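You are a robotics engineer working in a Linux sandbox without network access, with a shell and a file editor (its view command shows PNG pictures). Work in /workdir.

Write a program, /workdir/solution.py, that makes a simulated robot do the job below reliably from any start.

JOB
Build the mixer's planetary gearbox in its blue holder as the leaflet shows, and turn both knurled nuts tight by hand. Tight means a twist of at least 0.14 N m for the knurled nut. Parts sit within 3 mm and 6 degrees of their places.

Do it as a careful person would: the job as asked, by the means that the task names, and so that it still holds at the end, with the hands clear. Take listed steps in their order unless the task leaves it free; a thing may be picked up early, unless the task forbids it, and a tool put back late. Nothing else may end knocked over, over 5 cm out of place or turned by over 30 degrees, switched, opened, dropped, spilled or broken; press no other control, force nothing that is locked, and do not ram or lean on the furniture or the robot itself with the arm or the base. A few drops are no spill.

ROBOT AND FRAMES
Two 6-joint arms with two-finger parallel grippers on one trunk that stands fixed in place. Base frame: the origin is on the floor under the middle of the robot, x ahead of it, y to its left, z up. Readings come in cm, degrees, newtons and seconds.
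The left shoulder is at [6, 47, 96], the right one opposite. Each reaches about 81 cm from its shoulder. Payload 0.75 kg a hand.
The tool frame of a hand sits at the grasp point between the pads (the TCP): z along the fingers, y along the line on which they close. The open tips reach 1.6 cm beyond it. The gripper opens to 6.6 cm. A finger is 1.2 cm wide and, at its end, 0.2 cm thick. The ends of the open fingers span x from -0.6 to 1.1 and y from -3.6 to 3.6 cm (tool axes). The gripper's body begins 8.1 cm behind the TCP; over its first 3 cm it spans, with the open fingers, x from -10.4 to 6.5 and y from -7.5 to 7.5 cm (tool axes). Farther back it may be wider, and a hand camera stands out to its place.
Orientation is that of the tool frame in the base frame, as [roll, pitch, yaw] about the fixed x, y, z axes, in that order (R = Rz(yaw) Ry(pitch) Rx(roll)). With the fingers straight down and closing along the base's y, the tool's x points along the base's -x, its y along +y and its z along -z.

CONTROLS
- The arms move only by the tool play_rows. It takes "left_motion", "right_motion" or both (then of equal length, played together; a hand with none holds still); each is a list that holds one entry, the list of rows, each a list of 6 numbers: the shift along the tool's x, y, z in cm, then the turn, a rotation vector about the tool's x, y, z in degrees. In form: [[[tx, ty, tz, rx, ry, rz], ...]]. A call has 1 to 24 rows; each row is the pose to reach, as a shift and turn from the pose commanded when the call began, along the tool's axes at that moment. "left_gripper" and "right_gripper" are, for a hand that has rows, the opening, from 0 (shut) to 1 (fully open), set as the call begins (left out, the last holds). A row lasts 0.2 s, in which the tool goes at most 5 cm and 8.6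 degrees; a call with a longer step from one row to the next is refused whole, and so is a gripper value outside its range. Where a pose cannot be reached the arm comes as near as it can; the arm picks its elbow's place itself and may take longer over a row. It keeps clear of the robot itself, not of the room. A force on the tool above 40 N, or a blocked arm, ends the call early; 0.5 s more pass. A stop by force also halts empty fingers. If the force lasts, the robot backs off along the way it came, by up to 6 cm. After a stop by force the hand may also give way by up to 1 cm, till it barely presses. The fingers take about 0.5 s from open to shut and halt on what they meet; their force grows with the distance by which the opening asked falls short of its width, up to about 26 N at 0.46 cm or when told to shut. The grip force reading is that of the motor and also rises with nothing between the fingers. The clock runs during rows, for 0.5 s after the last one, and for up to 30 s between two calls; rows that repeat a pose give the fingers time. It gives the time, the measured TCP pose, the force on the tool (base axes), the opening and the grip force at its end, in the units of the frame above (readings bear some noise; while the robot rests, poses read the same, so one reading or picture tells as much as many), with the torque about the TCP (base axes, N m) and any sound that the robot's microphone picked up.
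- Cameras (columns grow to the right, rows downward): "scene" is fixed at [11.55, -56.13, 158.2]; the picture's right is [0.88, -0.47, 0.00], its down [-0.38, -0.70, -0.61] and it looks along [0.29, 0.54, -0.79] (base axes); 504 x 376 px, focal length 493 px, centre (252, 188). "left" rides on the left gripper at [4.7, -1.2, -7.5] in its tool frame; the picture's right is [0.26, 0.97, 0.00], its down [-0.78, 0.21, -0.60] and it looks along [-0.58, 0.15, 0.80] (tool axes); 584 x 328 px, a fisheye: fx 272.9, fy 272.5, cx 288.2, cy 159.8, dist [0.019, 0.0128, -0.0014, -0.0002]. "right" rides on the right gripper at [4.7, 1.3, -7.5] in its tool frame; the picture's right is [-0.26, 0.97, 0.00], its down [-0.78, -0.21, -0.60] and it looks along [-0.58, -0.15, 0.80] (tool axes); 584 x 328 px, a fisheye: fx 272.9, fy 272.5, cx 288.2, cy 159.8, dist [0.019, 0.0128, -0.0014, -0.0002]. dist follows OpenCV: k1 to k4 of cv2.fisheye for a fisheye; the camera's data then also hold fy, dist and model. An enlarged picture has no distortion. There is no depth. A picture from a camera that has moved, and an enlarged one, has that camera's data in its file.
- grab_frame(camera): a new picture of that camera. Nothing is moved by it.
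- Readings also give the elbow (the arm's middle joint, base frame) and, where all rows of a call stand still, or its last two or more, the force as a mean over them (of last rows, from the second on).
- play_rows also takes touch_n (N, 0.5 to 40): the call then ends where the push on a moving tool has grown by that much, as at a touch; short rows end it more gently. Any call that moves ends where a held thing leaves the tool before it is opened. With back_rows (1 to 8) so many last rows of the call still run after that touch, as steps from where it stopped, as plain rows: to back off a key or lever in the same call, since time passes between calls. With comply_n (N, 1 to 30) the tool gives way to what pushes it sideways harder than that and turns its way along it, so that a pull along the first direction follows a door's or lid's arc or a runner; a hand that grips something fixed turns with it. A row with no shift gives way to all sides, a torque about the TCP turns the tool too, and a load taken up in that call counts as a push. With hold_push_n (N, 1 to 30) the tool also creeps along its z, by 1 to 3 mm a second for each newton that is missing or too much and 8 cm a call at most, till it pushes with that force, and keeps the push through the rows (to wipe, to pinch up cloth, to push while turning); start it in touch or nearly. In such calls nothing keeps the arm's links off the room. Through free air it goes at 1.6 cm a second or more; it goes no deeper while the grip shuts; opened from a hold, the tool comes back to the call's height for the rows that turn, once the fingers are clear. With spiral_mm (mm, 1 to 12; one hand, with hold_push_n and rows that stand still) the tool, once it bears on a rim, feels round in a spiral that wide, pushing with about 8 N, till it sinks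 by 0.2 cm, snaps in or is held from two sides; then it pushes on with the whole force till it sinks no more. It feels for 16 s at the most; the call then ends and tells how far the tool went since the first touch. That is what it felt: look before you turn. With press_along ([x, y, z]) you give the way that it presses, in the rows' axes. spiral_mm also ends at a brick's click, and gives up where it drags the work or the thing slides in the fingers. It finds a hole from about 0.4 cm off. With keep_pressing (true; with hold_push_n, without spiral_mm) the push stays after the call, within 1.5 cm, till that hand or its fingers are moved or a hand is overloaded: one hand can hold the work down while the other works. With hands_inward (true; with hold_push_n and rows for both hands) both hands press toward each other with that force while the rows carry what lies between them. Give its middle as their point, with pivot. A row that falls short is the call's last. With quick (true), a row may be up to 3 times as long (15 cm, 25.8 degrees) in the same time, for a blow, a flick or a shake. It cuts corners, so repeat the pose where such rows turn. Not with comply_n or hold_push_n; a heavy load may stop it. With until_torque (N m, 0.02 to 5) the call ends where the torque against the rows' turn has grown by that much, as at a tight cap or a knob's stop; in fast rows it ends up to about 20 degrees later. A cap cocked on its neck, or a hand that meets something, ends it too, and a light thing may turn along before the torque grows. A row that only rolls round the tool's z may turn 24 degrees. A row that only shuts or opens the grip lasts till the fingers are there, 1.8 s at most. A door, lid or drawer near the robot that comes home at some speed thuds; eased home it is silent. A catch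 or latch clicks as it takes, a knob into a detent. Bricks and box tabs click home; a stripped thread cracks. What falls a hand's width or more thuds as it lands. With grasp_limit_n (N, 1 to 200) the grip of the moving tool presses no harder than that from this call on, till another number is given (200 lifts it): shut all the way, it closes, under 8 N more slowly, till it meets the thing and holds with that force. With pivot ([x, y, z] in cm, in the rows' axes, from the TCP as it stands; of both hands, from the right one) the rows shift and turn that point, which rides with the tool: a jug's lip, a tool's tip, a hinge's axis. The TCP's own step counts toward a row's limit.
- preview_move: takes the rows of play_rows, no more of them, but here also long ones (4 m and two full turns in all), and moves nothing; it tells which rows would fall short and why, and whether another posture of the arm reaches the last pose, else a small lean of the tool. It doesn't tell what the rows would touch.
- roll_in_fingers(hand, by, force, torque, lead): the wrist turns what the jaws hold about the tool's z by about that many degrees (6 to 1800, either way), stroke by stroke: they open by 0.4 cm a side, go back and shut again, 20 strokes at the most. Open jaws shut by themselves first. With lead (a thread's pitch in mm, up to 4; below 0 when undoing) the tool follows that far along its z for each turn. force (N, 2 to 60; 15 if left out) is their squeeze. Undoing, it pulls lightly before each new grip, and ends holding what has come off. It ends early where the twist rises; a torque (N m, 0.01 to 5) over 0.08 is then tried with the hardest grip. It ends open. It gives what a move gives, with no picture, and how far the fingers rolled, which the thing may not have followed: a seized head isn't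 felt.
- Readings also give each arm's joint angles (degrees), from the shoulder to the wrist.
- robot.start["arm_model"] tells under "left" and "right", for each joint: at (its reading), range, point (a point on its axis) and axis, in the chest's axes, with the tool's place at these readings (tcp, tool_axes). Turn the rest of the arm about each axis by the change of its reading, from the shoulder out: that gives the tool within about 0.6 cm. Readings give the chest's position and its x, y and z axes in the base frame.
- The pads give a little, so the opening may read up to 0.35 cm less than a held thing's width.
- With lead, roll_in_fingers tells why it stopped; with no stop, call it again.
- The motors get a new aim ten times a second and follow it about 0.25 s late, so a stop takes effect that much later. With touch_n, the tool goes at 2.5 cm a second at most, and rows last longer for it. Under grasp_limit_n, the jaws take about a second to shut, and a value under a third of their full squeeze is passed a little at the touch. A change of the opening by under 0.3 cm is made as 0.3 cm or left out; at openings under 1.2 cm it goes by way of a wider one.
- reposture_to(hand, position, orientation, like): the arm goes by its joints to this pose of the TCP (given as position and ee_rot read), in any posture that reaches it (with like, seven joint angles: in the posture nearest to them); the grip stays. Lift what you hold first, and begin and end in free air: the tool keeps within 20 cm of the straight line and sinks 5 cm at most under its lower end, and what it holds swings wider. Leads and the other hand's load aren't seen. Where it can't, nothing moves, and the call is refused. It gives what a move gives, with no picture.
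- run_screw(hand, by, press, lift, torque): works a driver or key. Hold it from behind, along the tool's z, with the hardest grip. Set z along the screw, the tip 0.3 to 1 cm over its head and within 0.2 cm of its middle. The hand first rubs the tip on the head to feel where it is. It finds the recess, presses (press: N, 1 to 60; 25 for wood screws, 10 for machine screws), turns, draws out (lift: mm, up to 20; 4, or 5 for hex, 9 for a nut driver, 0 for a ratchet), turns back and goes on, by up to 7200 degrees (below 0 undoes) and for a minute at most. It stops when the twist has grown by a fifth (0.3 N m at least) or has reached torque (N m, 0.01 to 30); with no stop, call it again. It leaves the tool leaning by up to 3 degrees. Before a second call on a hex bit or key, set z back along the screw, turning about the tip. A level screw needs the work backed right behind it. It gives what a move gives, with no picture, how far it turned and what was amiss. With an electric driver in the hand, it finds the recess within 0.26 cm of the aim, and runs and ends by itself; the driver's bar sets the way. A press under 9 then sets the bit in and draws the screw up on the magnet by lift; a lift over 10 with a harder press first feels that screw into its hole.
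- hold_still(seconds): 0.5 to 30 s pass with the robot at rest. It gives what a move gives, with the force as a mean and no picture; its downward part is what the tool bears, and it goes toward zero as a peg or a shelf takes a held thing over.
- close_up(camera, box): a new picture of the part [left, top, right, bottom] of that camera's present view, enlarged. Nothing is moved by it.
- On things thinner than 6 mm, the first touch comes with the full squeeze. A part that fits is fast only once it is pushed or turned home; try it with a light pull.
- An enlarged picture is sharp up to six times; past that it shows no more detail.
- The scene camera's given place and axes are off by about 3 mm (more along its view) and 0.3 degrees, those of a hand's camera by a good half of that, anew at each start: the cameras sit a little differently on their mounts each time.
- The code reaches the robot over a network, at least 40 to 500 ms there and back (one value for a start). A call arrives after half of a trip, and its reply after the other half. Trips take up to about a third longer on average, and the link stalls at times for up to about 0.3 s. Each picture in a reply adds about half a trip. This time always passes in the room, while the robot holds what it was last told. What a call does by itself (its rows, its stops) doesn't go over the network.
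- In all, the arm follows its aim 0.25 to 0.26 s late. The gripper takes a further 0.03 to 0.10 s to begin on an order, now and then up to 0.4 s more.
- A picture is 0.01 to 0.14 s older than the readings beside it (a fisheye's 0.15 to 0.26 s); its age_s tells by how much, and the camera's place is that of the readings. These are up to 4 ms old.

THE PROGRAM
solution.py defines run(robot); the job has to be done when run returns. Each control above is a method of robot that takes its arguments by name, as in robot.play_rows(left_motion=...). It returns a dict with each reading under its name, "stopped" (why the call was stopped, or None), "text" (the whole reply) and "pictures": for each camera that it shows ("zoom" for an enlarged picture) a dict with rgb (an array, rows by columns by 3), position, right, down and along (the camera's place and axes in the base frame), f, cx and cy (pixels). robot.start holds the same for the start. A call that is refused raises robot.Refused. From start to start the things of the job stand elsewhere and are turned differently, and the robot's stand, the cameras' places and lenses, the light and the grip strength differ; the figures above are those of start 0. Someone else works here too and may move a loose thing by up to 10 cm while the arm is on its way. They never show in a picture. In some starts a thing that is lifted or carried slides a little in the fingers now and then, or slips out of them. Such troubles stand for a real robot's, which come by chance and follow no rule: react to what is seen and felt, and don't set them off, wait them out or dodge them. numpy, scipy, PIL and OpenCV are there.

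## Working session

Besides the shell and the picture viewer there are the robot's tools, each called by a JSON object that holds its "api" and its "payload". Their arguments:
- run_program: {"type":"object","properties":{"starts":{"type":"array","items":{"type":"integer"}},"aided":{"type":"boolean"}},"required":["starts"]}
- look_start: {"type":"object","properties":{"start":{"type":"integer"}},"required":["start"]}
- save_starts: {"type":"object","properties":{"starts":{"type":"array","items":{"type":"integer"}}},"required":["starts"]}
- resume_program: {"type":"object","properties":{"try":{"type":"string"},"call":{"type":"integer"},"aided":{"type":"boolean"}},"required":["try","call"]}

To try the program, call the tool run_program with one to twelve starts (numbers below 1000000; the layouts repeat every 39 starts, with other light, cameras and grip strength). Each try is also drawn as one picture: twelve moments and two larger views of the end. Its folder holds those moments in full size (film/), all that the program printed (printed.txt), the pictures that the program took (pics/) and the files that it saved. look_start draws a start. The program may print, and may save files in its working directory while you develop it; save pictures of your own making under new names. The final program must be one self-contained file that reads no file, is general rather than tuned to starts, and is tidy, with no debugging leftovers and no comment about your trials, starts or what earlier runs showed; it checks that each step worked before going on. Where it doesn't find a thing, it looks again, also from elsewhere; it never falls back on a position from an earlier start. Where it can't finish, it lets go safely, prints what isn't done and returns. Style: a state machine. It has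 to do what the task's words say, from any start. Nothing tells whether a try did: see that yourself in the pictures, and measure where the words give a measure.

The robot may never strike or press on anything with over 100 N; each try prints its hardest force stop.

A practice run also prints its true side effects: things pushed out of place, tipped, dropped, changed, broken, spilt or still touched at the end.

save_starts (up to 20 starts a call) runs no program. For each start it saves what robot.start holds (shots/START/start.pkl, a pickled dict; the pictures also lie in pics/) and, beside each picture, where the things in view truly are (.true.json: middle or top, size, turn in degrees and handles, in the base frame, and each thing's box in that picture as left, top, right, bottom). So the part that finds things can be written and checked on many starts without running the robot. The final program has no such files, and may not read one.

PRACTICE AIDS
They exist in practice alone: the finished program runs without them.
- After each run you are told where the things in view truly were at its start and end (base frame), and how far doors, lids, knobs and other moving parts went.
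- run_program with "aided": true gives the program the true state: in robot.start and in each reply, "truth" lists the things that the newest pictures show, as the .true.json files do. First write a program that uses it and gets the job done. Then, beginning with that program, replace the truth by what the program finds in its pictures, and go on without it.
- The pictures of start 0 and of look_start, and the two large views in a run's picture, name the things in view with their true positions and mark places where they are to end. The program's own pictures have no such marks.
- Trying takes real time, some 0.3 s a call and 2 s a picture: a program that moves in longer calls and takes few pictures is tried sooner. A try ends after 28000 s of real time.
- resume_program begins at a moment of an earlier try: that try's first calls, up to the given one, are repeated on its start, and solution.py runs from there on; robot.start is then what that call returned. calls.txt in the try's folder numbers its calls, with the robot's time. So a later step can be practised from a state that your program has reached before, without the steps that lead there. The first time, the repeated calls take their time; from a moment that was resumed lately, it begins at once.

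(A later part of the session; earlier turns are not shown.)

```bash
cd /workdir; cat mk; wc -l src/*.py; cat src/h_job.py
```

```text
#!/bin/sh
# mk [dev modules]   (R=run:call resumes from that checkpoint)
cd /workdir; (for f in src/*.py; do cat $f; printf '\n\n'; done; for f in "$@"; do cat dev/$f.py; done
if [ -n "$R" ]; then python3 - <<P
import glob,base64
r,c='$R'.split(':'); f=glob.glob('runs/%s*/state_%04d.pkl'%(r,int(c)))[0]
print('RESUME=%r'%base64.b64encode(open(f,'rb').read()))
P
fi; [ -n "$U" ] && echo "UPTO=$U") > solution.py; python3 -m py_compile solution.py
   118 src/a_geom.py
   138 src/b_shape.py
   257 src/c_view.py
   197 src/d_parts.py
   287 src/e_arm.py
   373 src/f_world.py
   166 src/g_see.py
   138 src/g_sort.py
   644 src/h_job.py
  2318 total
# ----------------------------------------------------------------------------------------------
# The job.
# ----------------------------------------------------------------------------------------------


@dataclass
class Step:
    kind: Kind
    host: int | None  # the step whose part carries this one
    place: tuple  # in the host's frame
    entry: float  # the height over its seat at which it first meets the gearbox
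    release: float  # the height at which the fingers have to let go


STEPS = [
    Step(HOUSING, None, (0, 0, 2.4), 1.2, 0),
    Step(LARGE_BEARING, 0, (0, 0, 1.7), 0.9, 0.5),
    Step(OUTPUT_CARRIER, 0, (0, 0, -1.6), 4.2, 0.3),
    *(Step(STEEL_PLANET, 2, (*at, 4.85), 1.15, 0.7) for at in pin_places(4)),
    Step(TALL_RING, 0, (0, 0, 2.6), 4.9, 0),
    Step(BLACK_CARRIER, 2, (0, 0, 4.9), 1.15, 0.2),
    *(Step(BRONZE_PLANET, 8, (*at, 1.77), 0.83, 0.3) for at in pin_places(3)),
    Step(SHORT_RING, 0, (0, 0, 4.6), 2.9, 0),
    Step(PINION, 8, (0, 0, 1.77), 0.9, 0),
    Step(COVER, 0, (0, 0, 6.0), 2.85, 0),
    Step(SMALL_BEARING, 14, (0, 0, 0.88), 1.95, 0.55),
    *(Step(NUT, 0, (*at, 6.8), 0.72, 0.5) for at in STUDS),
]
PITCH = 0.08
RUN_DOWN = 2100  # how far a nut turns before it nears its seat
TIGHT = 0.14  # N m
STATIONS = [(5, -15), (9, -30), (-10, -30), (-11, -11), (-11, 9), (4, 8), (9, 29), (-9, 27)]
STANDS = [(28, 25, 0), (22, 30, 35), (22, 30, -35), (22, 5, 0), (21, -20, 30), (19, -35, 20), (19, -30, -25)]
PATIENCE = 8  # setbacks in one step


class State(enum.Enum):
    (FIND_HOLDER, CALIBRATE, SURVEY, SEARCH, CHOOSE, PICK, INSERT, SET_DOWN, CHECK, SCREW, TIGHTEN,
     NEXT_STEP, RECOVER, GIVE_UP, FINISH, END) = range(16)


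class Job:
    """A state machine: each state is the method of its name, and returns the next state."""

    def __init__(self, robot):
        self.robot = robot
        self.arms = [Arm(robot, name) for name in ("left", "right")]
        self.scene = SceneCamera(robot)
        self.world = None
        self.arm = None  # the one at work; the other is parked
        self.plan = None
        self.grip = None  # the held part's pose in the tool's frame
        self.built = []
        self.stroke = None
        self.turned = 0  # by how much the step's nut has been turned
        self.failed = []  # the step's plans that did not work
        self.failed_strokes = []
        self.setbacks = 0
        self.last_seen = None  # where a part went missing
        self.doubts = []
        self.state = self.interrupted = State.FIND_HOLDER

    def run(self):
        while self.state is not State.END:
            try:
                self.state = getattr(self, self.state.name.lower())()
            except (Trouble, self.robot.Refused) as trouble:
                print(f"{self.state.name.lower()}: {trouble}")
                self.setbacks += 1
                if self.state is State.FINISH:
                    self.state = State.END
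                elif self.state is State.GIVE_UP:
                    self.state = State.FINISH
                elif self.world is None or self.setbacks > PATIENCE + 2:
                    self.state = State.GIVE_UP
                elif self.state is not State.RECOVER:
                    self.interrupted, self.state = self.state, State.RECOVER

    @property
    def step(self):
        return STEPS[len(self.built)]

    @property
    def seat(self):
        base = self.world.holder if self.step.host is None else self.built[self.step.host].frame
        return pose(carry(base, self.step.place), yaw=yaw_of(base))

    @property
    def rest(self):
        """Where the step's part should now be, once it is let go."""
        left = max(0, self.step.release - PITCH * self.turned / 360) if self.step.kind is NUT else 0
        return shifted(self.seat, UP * left)

    def lacking(self):
        needed = collections.Counter(step.kind for step in STEPS)
        return needed - collections.Counter(thing.kind for thing in self.world.things)

    # Moving about ------------------------------------------------------------------------------

    def go(self, arm, target):
        """Travel with what the arm holds, or else with open fingers."""
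        if self.arm not in (None, arm):
            self.park(self.arm)
        self.arm, arm.correction = arm, np.eye(4)
        if self.grip is None:
            arm.asked = FULL_OPENING
            travel(arm, target, self.world.foot, **{arm.name + "_gripper": 1.0})
        else:
            travel(arm, target, self.world.foot, self.plan.thing.kind.grip + 0.5)

    def park(self, arm):
        arm.correction = np.eye(4)
        travel(arm, pose(arm.chain.shoulder + (24, 0, 8), DOWN), self.world.foot if self.world else 99)

    # Getting to know the bench -----------------------------------------------------------------

    def find_holder(self):
        holder = seek_holder(self.scene, 0.01)
        for arm in self.arms:
            self.park(arm)
        if holder is None:
            holder = seek_holder(self.scene, 0.01)
        for arm in self.arms:
            if holder is None:
                travel(arm, pose((32, arm.chain.shoulder[1] / 5, BENCH + 28), about_y(-45) @ DOWN), 99)
                holder = seek_holder(arm, 3)
                self.park(arm)
        if holder is None:
            raise Trouble("the blue holder is not to be seen")
        self.world = World(holder)
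        return State.CALIBRATE

    def calibrate(self):
        """Look at the holder from several stands with each arm, and at the arm's own fingers."""
        world, seen, sights = self.world, self.world.holder, []
        for arm in self.arms:
            glimpses, before = [], len(sights)
            for distance, lean, turned in STANDS:
                target = find_viewpoint(world, arm, world.holder[:3, 3] + 2 * UP, distance, lean, turned)
                if target is None:
                    continue
                self.go(arm, target)
                doubt = 1 if len(sights) > before else 2.2
                view = arm.look(world.holder[:3, 3] + 2 * UP, 5 + 4 * doubt)
                found = fit_holder(view, world.holder, spread_of(doubt, 2 * doubt), 2.6 * doubt)
                if found.match > 0.55:
                    sights.append((arm, arm.angles, inverse(view.frame) @ found.motion @ world.holder))
                    world.holder = solve_offsets(self.arms, sights, seen)
                if not glimpses or (len(glimpses) == 1 and lean < -25):
                    glimpses.append(arm.look_at_fingers())
            if len(sights) < before + 3:
                raise Trouble(f"the {arm.name} camera does not make out the holder")
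            match, motion = fit_fingers(glimpses)
            note("fingers", match, motion[:3, 3], len(sights))
            if match > 0.5:
                arm.mount = inverse(motion) @ arm.mount
            world.holder = solve_offsets(self.arms, sights, seen)
            note(arm.offsets, world.holder[:3, 3], yaw_of(world.holder))
        self.world = World(world.holder)
        return State.SURVEY

    def look_round(self, point, fresh, lean=-20, turned=0, missed=()):
        """Look at the bench round a point, and closely at whatever is not among the fresh things."""
        world = self.world
        arm = self.arms[int(point[1] < world.holder[1, 3] / 2)]
        target = find_viewpoint(world, arm, point, 30, lean, turned)
        if target is None:
            return
        self.go(arm, target)
        wide = arm.look_wide()
        world.note_bench(wide)
        world.things = [thing for thing in world.things if thing.fitted or not vanished(wide, thing)]
        find_block(world, wide)
        tried = length(wide.grid[1] - point) > 13
        for _ in range(16):
            known = [thing for thing in world.things if thing.fitted or thing.kind is BLOCK] + fresh
            patches = [patch for patch in unexplained(world, wide, known, 0.7, 0.6) if tried[patch].mean() < 0.6]
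            if not patches:
                break
            places = wide.on_level(wide.grid[0][patches[0]], BENCH + 1)
            middle = (places.min(0) + places.max(0)) / 2
            radius = np.clip(length(places - middle).max() + 2 + 1.5 * (OUTPUT_CARRIER in missed), 5, 9)
            fresh += take_stock(world, arm.look(middle, radius), missed)
            tried |= patches[0] | (length(wide.grid[1] - middle) < 3)

    def survey(self):
        fresh = []
        for ahead, left in STATIONS:
            self.look_round(self.world.holder[:3, 3] + (ahead, left, 0), fresh)
        return State.SEARCH

    def search(self):
        """Look again for what is lacking: first where it was last, then everywhere from other sides."""
        points = [self.world.holder[:3, 3] + (ahead, left, 0) for ahead, left in [(0, 0), *STATIONS]]
        if self.last_seen is not None:
            points = sorted([self.last_seen, *points], key=lambda point: length(point - self.last_seen))
        for lean, turned in ((-20, 0), (0, 35), (-30, -35)):
            fresh = []
            for point in points:
                if not self.lacking():
                    return State.CHOOSE
                note("lacking", [kind.name for kind in self.lacking()])
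                self.look_round(point, fresh, lean, turned, self.lacking())
        if any(thing.kind is self.step.kind for thing in self.world.loose()):
            return State.CHOOSE
        print(f"The {self.step.kind.name} is not to be found.")
        return State.GIVE_UP

    # Choosing what to move ---------------------------------------------------------------------

    def choose(self):
        """Plan to fit the step's part; if that cannot be done at once, to move it or another part."""
        world, arms, kind = self.world, self.arms, self.step.kind
        wanted = [thing for thing in world.loose() if thing.kind is kind]
        wanted = [thing for thing in wanted if world.in_holder(thing)] or wanted
        if not wanted:
            return State.SEARCH
        others = [thing for thing in world.loose() if thing not in wanted]
        near = sorted((thing for thing in others if not thing.set_aside),
                      key=lambda thing: length(thing.middle - wanted[0].middle))[:3]

        def plans():
            yield from (plan_aside(world, arms, thing, self.failed)
                        for thing in others if world.hinders(thing, wanted))
            yield cheapest(self.plan_fitting(thing, thing.frame) for thing in wanted)
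            self.setbacks += 1
            if self.setbacks < PATIENCE:
                yield plan_aside(world, arms, wanted[0], self.failed, onward=self.plan_fitting)
                yield from (plan_aside(world, arms, thing, self.failed) for thing in near)

        self.plan = next(filter(None, plans()), None)
        if self.plan is None:
            world.things = [thing for thing in world.things if thing not in wanted]
            raise Trouble(f"there is no way to bring the {kind.name} to its place")
        return State.PICK

    def plan_fitting(self, thing, start):
        goal = shifted(self.seat, UP * self.step.release)
        plan = plan_transfer(self.world, self.arms, thing, start, goal, self.step.entry + 3, self.failed)
        return plan and replace(plan, fits=True)

    def next_step(self):
        self.plan.thing.fitted = True
        self.built.append(self.plan.thing)
        self.plan, self.failed, self.failed_strokes, self.setbacks, self.turned = None, [], [], 0, 0
        return State.FINISH if len(self.built) == len(STEPS) else State.CHOOSE

    # Taking a part -----------------------------------------------------------------------------

    def locate(self, search):
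        """Look at the loose part; correct where it lies and how the arm stands to the bench."""
        arm, thing, kind = self.arm, self.plan.thing, self.plan.thing.kind
        view = arm.look(thing.middle, kind.size * 0.6 + search + 0.6)
        others = [(*body, 0.05) for body in self.world.bodies(thing)]
        spread = resting_spread(kind, thing.frame, search, 0.4)
        match, frame = fit_part(view, kind, thing.frame, spread, others, search)
        note("locate", kind.name, match, gap(frame, thing.frame))
        if (match < kind.least_match(frame) - 0.05
                or not view.has_colour(kind.colour, kind.shape, frame, others, strict=False)):
            raise Trouble(f"the {kind.name} is not where it was")
        level = frame if tipped(frame) else tilted_to(frame, tilt_of(thing.frame), kind.middle(frame))
        sunk = kind.heights(thing.frame)[0] - kind.heights(level)[0]
        # A picture tells the distance of a small part less surely than the arm knows its height.
        ray = unit(kind.middle(frame) - view.eye) * np.clip((3.3 / kind.width) ** 2, 0.5, 2.5)
        along = ray * ray[2] * sunk / (1 + ray[2] ** 2)
        thing.frame = shifted(level, np.r_[along[:2], sunk])
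        arm.correct(shifted(frame, along) @ inverse(thing.frame), view)

    def pick(self):
        plan = self.plan
        arm, thing, kind = plan.arm, plan.thing, plan.thing.kind
        note("==", kind.name, arm.name, plan.lean, plan.pick_yaw, plan.place_yaw, plan.cost, "" if plan.fits else "ASIDE", thing.middle, tilt_of(thing.frame))

        def target(height=0.0):
            return shifted(tool_for(kind, thing.frame, plan.lean, plan.pick_yaw), UP * height)

        tool = target()
        above = kind.heights(thing.frame)[1] - carry(tool, TIP_CORNERS)[:, 2].min() + 2.5
        back = -unit(tool[:3, 2] * (1, 1, 0)) * above * max(0, math.tan(lean_of(tool) * RAD) - 0.2)
        self.go(arm, shifted(target(above), back))
        self.locate(1.7)
        arm.grip(open_for(kind))
        near = min(1.2, above - 2)
        arm.glide(arm.line(arm.tool, target(above - 1.7)) + arm.line(target(above - 1.7), target(near)), 0.5)
        self.locate(0.4)
        arm.settle(target(0.5), within=0.12)
        arm.settle(target(0.06), within=0.1, under=0.1)
        arm.grip(0, 12)
        arm.grip(0)
        note("opening", arm.opening, arm.miss(target(), PINCH))
        if not arm.holds(kind):
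            raise Trouble(f"the fingers did not shut on the {kind.name}")
        self.grip = squared(inverse(arm.tool) @ thing.frame, kind)
        arm.rise(5, 0.5)
        self.check_grip(self.look_at_held())
        return State.INSERT if plan.fits else State.SET_DOWN
< truncated lines 317-359 >
...earch:
            raise Trouble("the gearbox does not look as it should")
        return view

    def carrying_to(self, goal, height):
        """The tool's pose that holds the part so high over its goal."""
        plan, kind = self.plan, self.plan.thing.kind
        turned = yaw_of(inverse(goal) @ tool_for(kind, goal, plan.lean, plan.place_yaw) @ self.grip)
        turned = 180 * round(turned / 180) if kind.eared else turned
        return shifted(goal, UP * height) @ pose(yaw=turned) @ inverse(self.grip)

    def lower(self):
        """Feed the held part down. Where it is held up at the entry, feel round under a light push."""
        arm, step = self.arm, self.step
        free, touches, held_at, height = [arm.force[2]], 0, np.inf, np.inf
        trace = []
        for count in range(80):
            guided = height < step.entry - 0.35  # then it is the gripped end that has to be steered
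            point = carry(self.grip, UP * step.kind.grip * guided)
            miss = arm.miss(self.carrying_to(self.seat, step.release), point)
            height, aside = step.release - miss[2], length(miss[:2])
            push, inside = arm.force[2] - np.median(free), height < step.entry - 0.5
            trace.append("%.2f/%.2f/%.0f" % (height - step.entry, aside, push))
            if height < held_at - 0.25:
                touches, held_at = 0, height
            nearly = -miss[2] < min(0.25, (step.entry - step.release) / 3)
            if miss[2] > -0.06 or touches > (2 if nearly else 4 if step.kind is NUT else 8 if inside else 26):
                break
            if push > (4.5 if inside and not nearly else 2.5) and height < step.entry + 0.3:
                touches += 1
                if touches > 3 and not inside:
                    miss[:2] += heading(55.0 * touches)[:2] * min(0.2, 0.02 + 0.012 * touches)
                miss[2] = np.clip((push - (7 if inside else 5)) / 25, -0.08, 0.15)
            elif height > step.entry - 0.15:
                miss[2] = -np.clip(height - step.entry - 0.1, 0.2 if aside < 0.08 + count / 300 else 0.02, 0.3)
            else:
                miss[2] = max(miss[2] - 0.05, -0.4)
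                miss[:2] *= max(0, 1 - 0.05 / aside)
            if height > step.entry + 0.15:
                free.append(arm.force[2])
            arm.approach(miss, point, 0.55 if guided else 0.8)
        note("down", *trace, "left", height - step.release)
        if push > 2.5:
            arm.relax()
        if height < step.entry - 0.35 and step.kind in (BLACK_CARRIER, BRONZE_PLANET):
            self.centre_carrier()

    def centre_carrier(self):
        """The black carrier floats between the planets, and the next ring only goes over it while it
        is on the axis. Bring it there by the part in the fingers."""
        floating, foot = self.built[8:], self.grip[:3, 3]
        if floating:
            move(floating, pose((self.built[0].frame - floating[0].frame)[:3, 3] * (1, 1, 0)))
        aside = self.arm.miss(self.carrying_to(self.seat, 0), foot)[:3] * (1, 1, 0)
        note("centre", aside)
        self.arm.settle(shifted(self.arm.tool, aside), foot, 0.06)

    def insert(self):
        arm, step, kind, entry = self.arm, self.step, self.step.kind, self.step.entry

        def target(height):
            return self.carrying_to(self.seat, height)

        def watch(search=0.0):
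            self.check_grip(self.sight_gearbox(entry, search))
            miss = arm.miss(target(0), self.grip[:3, 3])
            note("seen", miss, "over entry", -miss[2] - entry)
            return -miss[2], length(miss[:2]), length(miss[3:5])

        def home(height, aside, tilt, tried):
            if kind is NUT:
                return height < entry + 0.1 and aside < 0.09 + 0.02 * tried
            if kind.eared and tilt > 6:  # on one stud only
                return False
            return (height < step.release + (0.3 if aside < 0.07 else 0.15)
                    or height < entry - (2 if tried < 2 else 0.35))

        self.go(arm, target(max(entry + 1.5, BENCH + 10.5 - self.seat[2, 3] - kind.grip)))
        height = watch(1.0)[0]
        if height > entry + 1.7:
            arm.glide(arm.line(arm.tool, target(height)) + arm.line(target(height), target(entry + 1.2)), 0.4)
        for tried in range(4):
            arm.settle(target(entry + 0.6), self.grip[:3, 3], 0.12)
            watch()
            self.lower()
            if home(*watch(), tried):
                self.let_go(target(self.rest[2, 3] - self.seat[2, 3]) @ self.grip)
                return State.CHECK
            show_truth(kind)
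            arm.slide(target(entry + 0.9), 0.2)
        raise Trouble(f"the {kind.name} does not go in")

    def let_go(self, resting):
        """Open as far as there is room, and rise."""
        arm, thing, kind = self.arm, self.plan.thing, self.plan.thing.kind
        points = self.world.obstacles(resting[:3, 3] + UP * kind.grip, thing)
        widths = [width for width in np.linspace(open_for(kind), kind.width + 0.5, 4)
                  if self.world.clearance(shifted(arm.tool, UP * 0.2), width, points) > 0.1]
        thing.frame, self.grip = resting, None
        arm.grip(max(widths, default=kind.width + 0.5))
        arm.rise(max(3, max(kind.heights(resting)[1] + 3, BENCH + 12) - arm.tool[2, 3]), 0.4)
        arm.grip(FULL_OPENING)

    def see_seated(self, view):
        """The step's part's pose if the view shows it in its place, else None."""
        thing, kind = self.plan.thing, self.step.kind
        others = [(*body, 0.02) for body in self.world.bodies(thing)]
        start = pose(self.rest[:3, 3], yaw=yaw_of(thing.frame))
        spread, play = resting_spread(kind, start, 0.1, 0.3), 0.4 if kind is NUT else 0.22
        match, frame = fit_part(view, kind, start, spread, others)
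        if match < 0.5:
            match, frame = fit_part(view, kind, start, spread, others, play)
        miss = frame[:3, 3] - start[:3, 3]
        note("placed", match, gap(frame, start))
        if match < 0.5 or length(miss[:2]) > play or abs(miss[2]) > 0.45:
            return None
        thing.frame = pose(start[:3, 3] + np.clip(miss, -0.06, 0.06) * (0.5, 0.5, 0), yaw=yaw_of(frame))
        return frame

    def check(self):
        """See that the part sits in its place; if one view leaves a doubt, look from other sides."""
        world, thing, kind, views = self.world, self.plan.thing, self.step.kind, []
        thing.frame = pose(self.rest[:3, 3], yaw=yaw_of(thing.frame))
        for stand in (None, (-25, 0), (5, 40), (5, -40)):
            target = stand and find_viewpoint(world, self.arm, carry(self.seat, UP * kind.height), 18, *stand)
            if target is not None:
                self.go(self.arm, target)
            with contextlib.suppress(Trouble):
                views.append(self.sight_gearbox(kind.grip, 1.0 if stand else 0.0))
                if self.see_seated(views[-1]) is not None:
                    return State.SCREW if kind is NUT else State.NEXT_STEP
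        others = [(*body, 0.02) for body in world.bodies(thing)]
        match, frame = fit_caught(views[1:] or views, kind, thing.frame, self.step.entry, others)
        note("caught", match, gap(frame, thing.frame))
        print(f"check: the {kind.name} does not sit in its place")
        self.failed.append(self.plan)
        self.plan, self.turned, self.setbacks = None, 0, self.setbacks + 1
        if match > 0.5:
            thing.frame = frame
        else:
            world.things.remove(thing)
            self.last_seen = world.holder[:3, 3]
        return State.SEARCH if self.setbacks < PATIENCE else State.GIVE_UP

    def set_down(self):
        """Put the held part on the bench, feeling for it."""
        arm, plan, kind = self.arm, self.plan, self.plan.thing.kind
        self.go(arm, self.carrying_to(plan.goal, 3))
        self.follow_grip(self.look_at_held())
        arm.slide(self.carrying_to(plan.goal, 1.5), 0.4)
        arm.settle(self.carrying_to(plan.goal, 1.2), self.grip[:3, 3], 0.3)
        free = [arm.force[2]]
        trace = []
        for _ in range(30):
            miss = arm.miss(self.carrying_to(plan.goal, -1), self.grip[:3, 3])
            trace.append("%.2f/%.0f" % (-1 - miss[2], arm.force[2]))
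            if miss[2] > 0 or (miss[2] > -1.7 and arm.force[2] > np.median(free[:4]) + 4):
                break
            free.append(arm.force[2])
            arm.approach(np.r_[0, 0, -0.2, miss[3:]], self.grip[:3, 3])
        note("set down", *trace)
        arm.relax()
        resting = arm.tool @ self.grip
        if kind.reversible or not tipped(resting):
            resting = tilted_to(resting, 0, resting[:3, 3])
        self.let_go(shifted(resting, -UP * self.world.drop(kind, resting)))
        self.locate(0.8)
        self.plan, plan.thing.set_aside = None, True
        return State.CHOOSE

    # Turning a nut -----------------------------------------------------------------------------

    def watch_nut(self, search=0.0):
        """Correct how the arm stands to the nut. Returns the nut's height over its seat."""
        self.sight_gearbox(1, search)
        view = self.arm.look(NUT.middle(self.rest), 2.2)
        frame = self.see_seated(view)
        nut_truth(self, self.turned)
        if frame is None:
            raise Trouble("the nut is not where it should be on its stud")
        seen = on_same_ray(view, NUT, frame, NUT.middle(self.rest)[2])
        self.arm.correct(pose(0.7 * (seen - self.rest)[:3, 3]), view)
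        return frame[2, 3] - self.seat[2, 3]

    def reach_nut(self, spans, depth, opening):
        """Plan a stroke, and bring the open fingers round the nut. Returns its height."""
        stroke = self.stroke = plan_stroke(self.world, self.arms, self.plan.thing, self.seat,
                                           spans, depth, opening, self.failed_strokes)
        note("strokes", stroke.arm.name, stroke.lean, stroke.first, stroke.span)
        self.go(stroke.arm, stroke.tool(self.rest, height=3 + depth))
        self.watch_nut(1.0)
        self.arm.grip(opening)
        self.arm.slide(stroke.tool(self.rest, height=1.3 + depth), 0.4)
        height = self.watch_nut()
        self.arm.settle(stroke.tool(self.rest), under=0.2)
        return height

    def turn_nut(self, force=200):
        """One stroke, there and back. Returns the twist at its end."""
        arm, stroke = self.arm, self.stroke
        arm.settle(stroke.tool(self.rest), within=0.15, under=0.2)
        if force:
            arm.grip(0, force)
            if not arm.holds(NUT):
                raise Trouble("the fingers did not shut on the nut")
        stroke.play(self.rest, 0, 1)
        twist, miss = arm.torque[2], arm.miss(stroke.tool(self.rest, 1), PINCH)
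        note("stroke", self.turned, force, arm.torque, arm.force, arm.opening, miss, stroke.drift)
        if force:
            arm.grip(stroke.opening)
            self.turned += stroke.span
            if self.turned < RUN_DOWN:
                stroke.drift[:2] -= 0.5 * miss[:2]
        stroke.play(self.rest, 1, 0)
        return twist

    def screw(self):
        """Run the nut down its stud in long strokes."""
        if self.turned + 120 <= RUN_DOWN:
            began, height = self.turned, self.reach_nut(range(30, 121, 10), 0, 3.2)
            for count in range((RUN_DOWN - began) // self.stroke.span):
                self.turn_nut(200 if count else 12)
                if count % 5 == 1:
                    self.watch_nut()
            if height - self.watch_nut() < PITCH * (self.turned - began) / 360 - 0.25:
                self.turned = began
                raise Trouble("the nut does not come down")
            self.arm.rise(3, 0.3)
        return State.TIGHTEN

    def tighten(self):
        """Go on in short strokes with a low, hard grip, till the fingers have slipped on the nut
        several times under a twist that is tight. The first strokes, with open fingers, tell what
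        twist the arm's own friction shows."""
        self.reach_nut([30], 0.45, 2.8)
        idle = np.median([self.turn_nut(0) for _ in range(3)])
        slips = []
        for count in range(45):
            twist = self.turn_nut() - idle
            if twist > 0.06:
                slips.append(twist)
            if len(slips) >= 7 and np.percentile(slips[-7:], 70) >= TIGHT or len(slips) == 20:
                break
            if count % 6 == 5:
                self.watch_nut()
        note("tight", idle, np.array(slips))
        if len(slips) < 7:
            raise Trouble("the nut does not get tight")
        if max(slips) < TIGHT:
            self.doubts.append(f"a nut took only about {max(slips):.2f} N m before the fingers slipped")
        self.arm.rise(3.5, 0.3)
        self.watch_nut(0.6)
        return State.NEXT_STEP

    # When things go wrong ----------------------------------------------------------------------

    def recover(self):
        """Get the hand free, and find out where things stand."""
        world, arm, plan, state = self.world, self.arm, self.plan, self.interrupted
        if arm:
            arm.send([arm.aim])
        if plan and self.grip is not None and arm.opening > 0.4:
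            self.failed.append(plan)
            arm.rise(2 + self.step.entry, 0.2)
            self.plan = plan_aside(world, [arm], plan.thing, self.failed, plan) or plan
            return State.GIVE_UP if self.plan is plan else State.SET_DOWN
        self.grip = None
        if arm:
            if arm.asked == 0:
                arm.grip(arm.opening + 0.8)
            arm.rise(max(2, BENCH + 13 - arm.tool[2, 3]), 0.3)
        if self.setbacks >= PATIENCE:
            return State.GIVE_UP
        if plan is None:
            return state
        if state in (State.SCREW, State.TIGHTEN):
            self.failed_strokes.append(self.stroke or plan)
            return State.CHECK
        self.failed.append(plan)
        if state is State.CHECK or (state is State.INSERT and length((arm.tool - self.seat)[:2, 3]) < 6):
            return State.CHECK
        world.things.remove(plan.thing)
        self.plan, self.last_seen = None, np.r_[arm.tool[:2, 3], BENCH]
        return State.SEARCH

    def give_up(self):
        """Leave what is still in the hand on whatever lies under it."""
        arm = self.arm
        if self.grip is not None:
            with contextlib.suppress(Trouble):
                arm.slide(shifted(arm.tool, UP * (BENCH + 1 - arm.tool[2, 3])), 0.2, touch_n=6)
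            self.grip = None
            arm.grip(arm.opening + 1)
            arm.rise(8, 0.3)
        return State.FINISH

    def finish(self):
        undone = [step.kind.name for step in STEPS[len(self.built):]] + self.doubts
        print("Not done: " + ", ".join(undone) if undone else "The gearbox is built and its nuts are tight.")
        if self.arm:
            self.park(self.arm)
        return State.END


def run(robot):
    Job(robot).run()
```

```bash
cd /workdir; sed -n 278,335p src/h_job.py
```

```text
        above = kind.heights(thing.frame)[1] - carry(tool, TIP_CORNERS)[:, 2].min() + 2.5
        back = -unit(tool[:3, 2] * (1, 1, 0)) * above * max(0, math.tan(lean_of(tool) * RAD) - 0.2)
        self.go(arm, shifted(target(above), back))
        self.locate(1.7)
        arm.grip(open_for(kind))
        near = min(1.2, above - 2)
        arm.glide(arm.line(arm.tool, target(above - 1.7)) + arm.line(target(above - 1.7), target(near)), 0.5)
        self.locate(0.4)
        arm.settle(target(0.5), within=0.12)
        arm.settle(target(0.06), within=0.1, under=0.1)
        arm.grip(0, 12)
        arm.grip(0)
        note("opening", arm.opening, arm.miss(target(), PINCH))
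        if not arm.holds(kind):
            raise Trouble(f"the fingers did not shut on the {kind.name}")
        self.grip = squared(inverse(arm.tool) @ thing.frame, kind)
        arm.rise(5, 0.5)
        self.check_grip(self.look_at_held())
        return State.INSERT if plan.fits else State.SET_DOWN

    def look_at_held(self):
        kind = self.plan.thing.kind
        return self.arm.look(kind.middle(self.arm.tool @ self.grip), kind.size * 0.55 + 0.8)

    def follow_grip(self, view):
        """Follow the part in the fingers: by a little, or by more if it has clearly slid."""
        arm, thing, kind = self.arm, self.plan.thing, self.plan.thing.kind
        held = arm.tool @ self.grip
        spread = spread_of([0.1, 0.1, 0.03], 0.2)
        spread[3:, 3:] += 9 * bool(kind.period) * np.outer(held[:3, 2], held[:3, 2])
        match, frame = refine([view], kind, held, spread, reach=0.15)
        slid = refine([view], kind, held, spread_of(0.3, [4, 4, 6]), search=0.7)
        if max(match, slid[0]) < 0.55 or slid[0] > match + 0.08:
            slid = best([slid, fit_slid(view, kind, held, arm.tool)])
        note("grip", match, gap(frame, held), *(("SLID", slid[0], gap(slid[1], held)) if slid[0] > match + 0.08 else ()))
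        if slid[0] > match + 0.08:
            match, frame = slid
        if match > 0.4:
            thing.frame, self.grip = frame, inverse(arm.tool) @ frame
        return match > 0.4

    def check_grip(self, view):
        if not (self.arm.holds(self.plan.thing.kind) and self.follow_grip(view)):
            raise Trouble(f"the {self.plan.thing.kind.name} is not in the fingers as it should be")

    # Putting it in -----------------------------------------------------------------------------

    def sight_gearbox(self, height, search=0.0):
        """Look at the gearbox; correct how the arm stands to it, and how its parts have turned. Once
        the arm knows about where it stands, a poor match, as of a tilted gearbox, changes nothing."""
        arm, thing = self.arm, self.plan.thing
        point = self.seat[:3, 3] + UP * height
        view = arm.look(point, 5.5)
        in_front = [(thing.kind.shape, thing.frame if self.grip is None else arm.tool @ self.grip, 0.08)]
        for reach in (search, search + 1):
            match, motion, frames = fit_gearbox(view, self.world.holder, self.built, in_front, point, reach)
            if match > (0.3 if search else 0.42):
                arm.correct(motion, view)
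```

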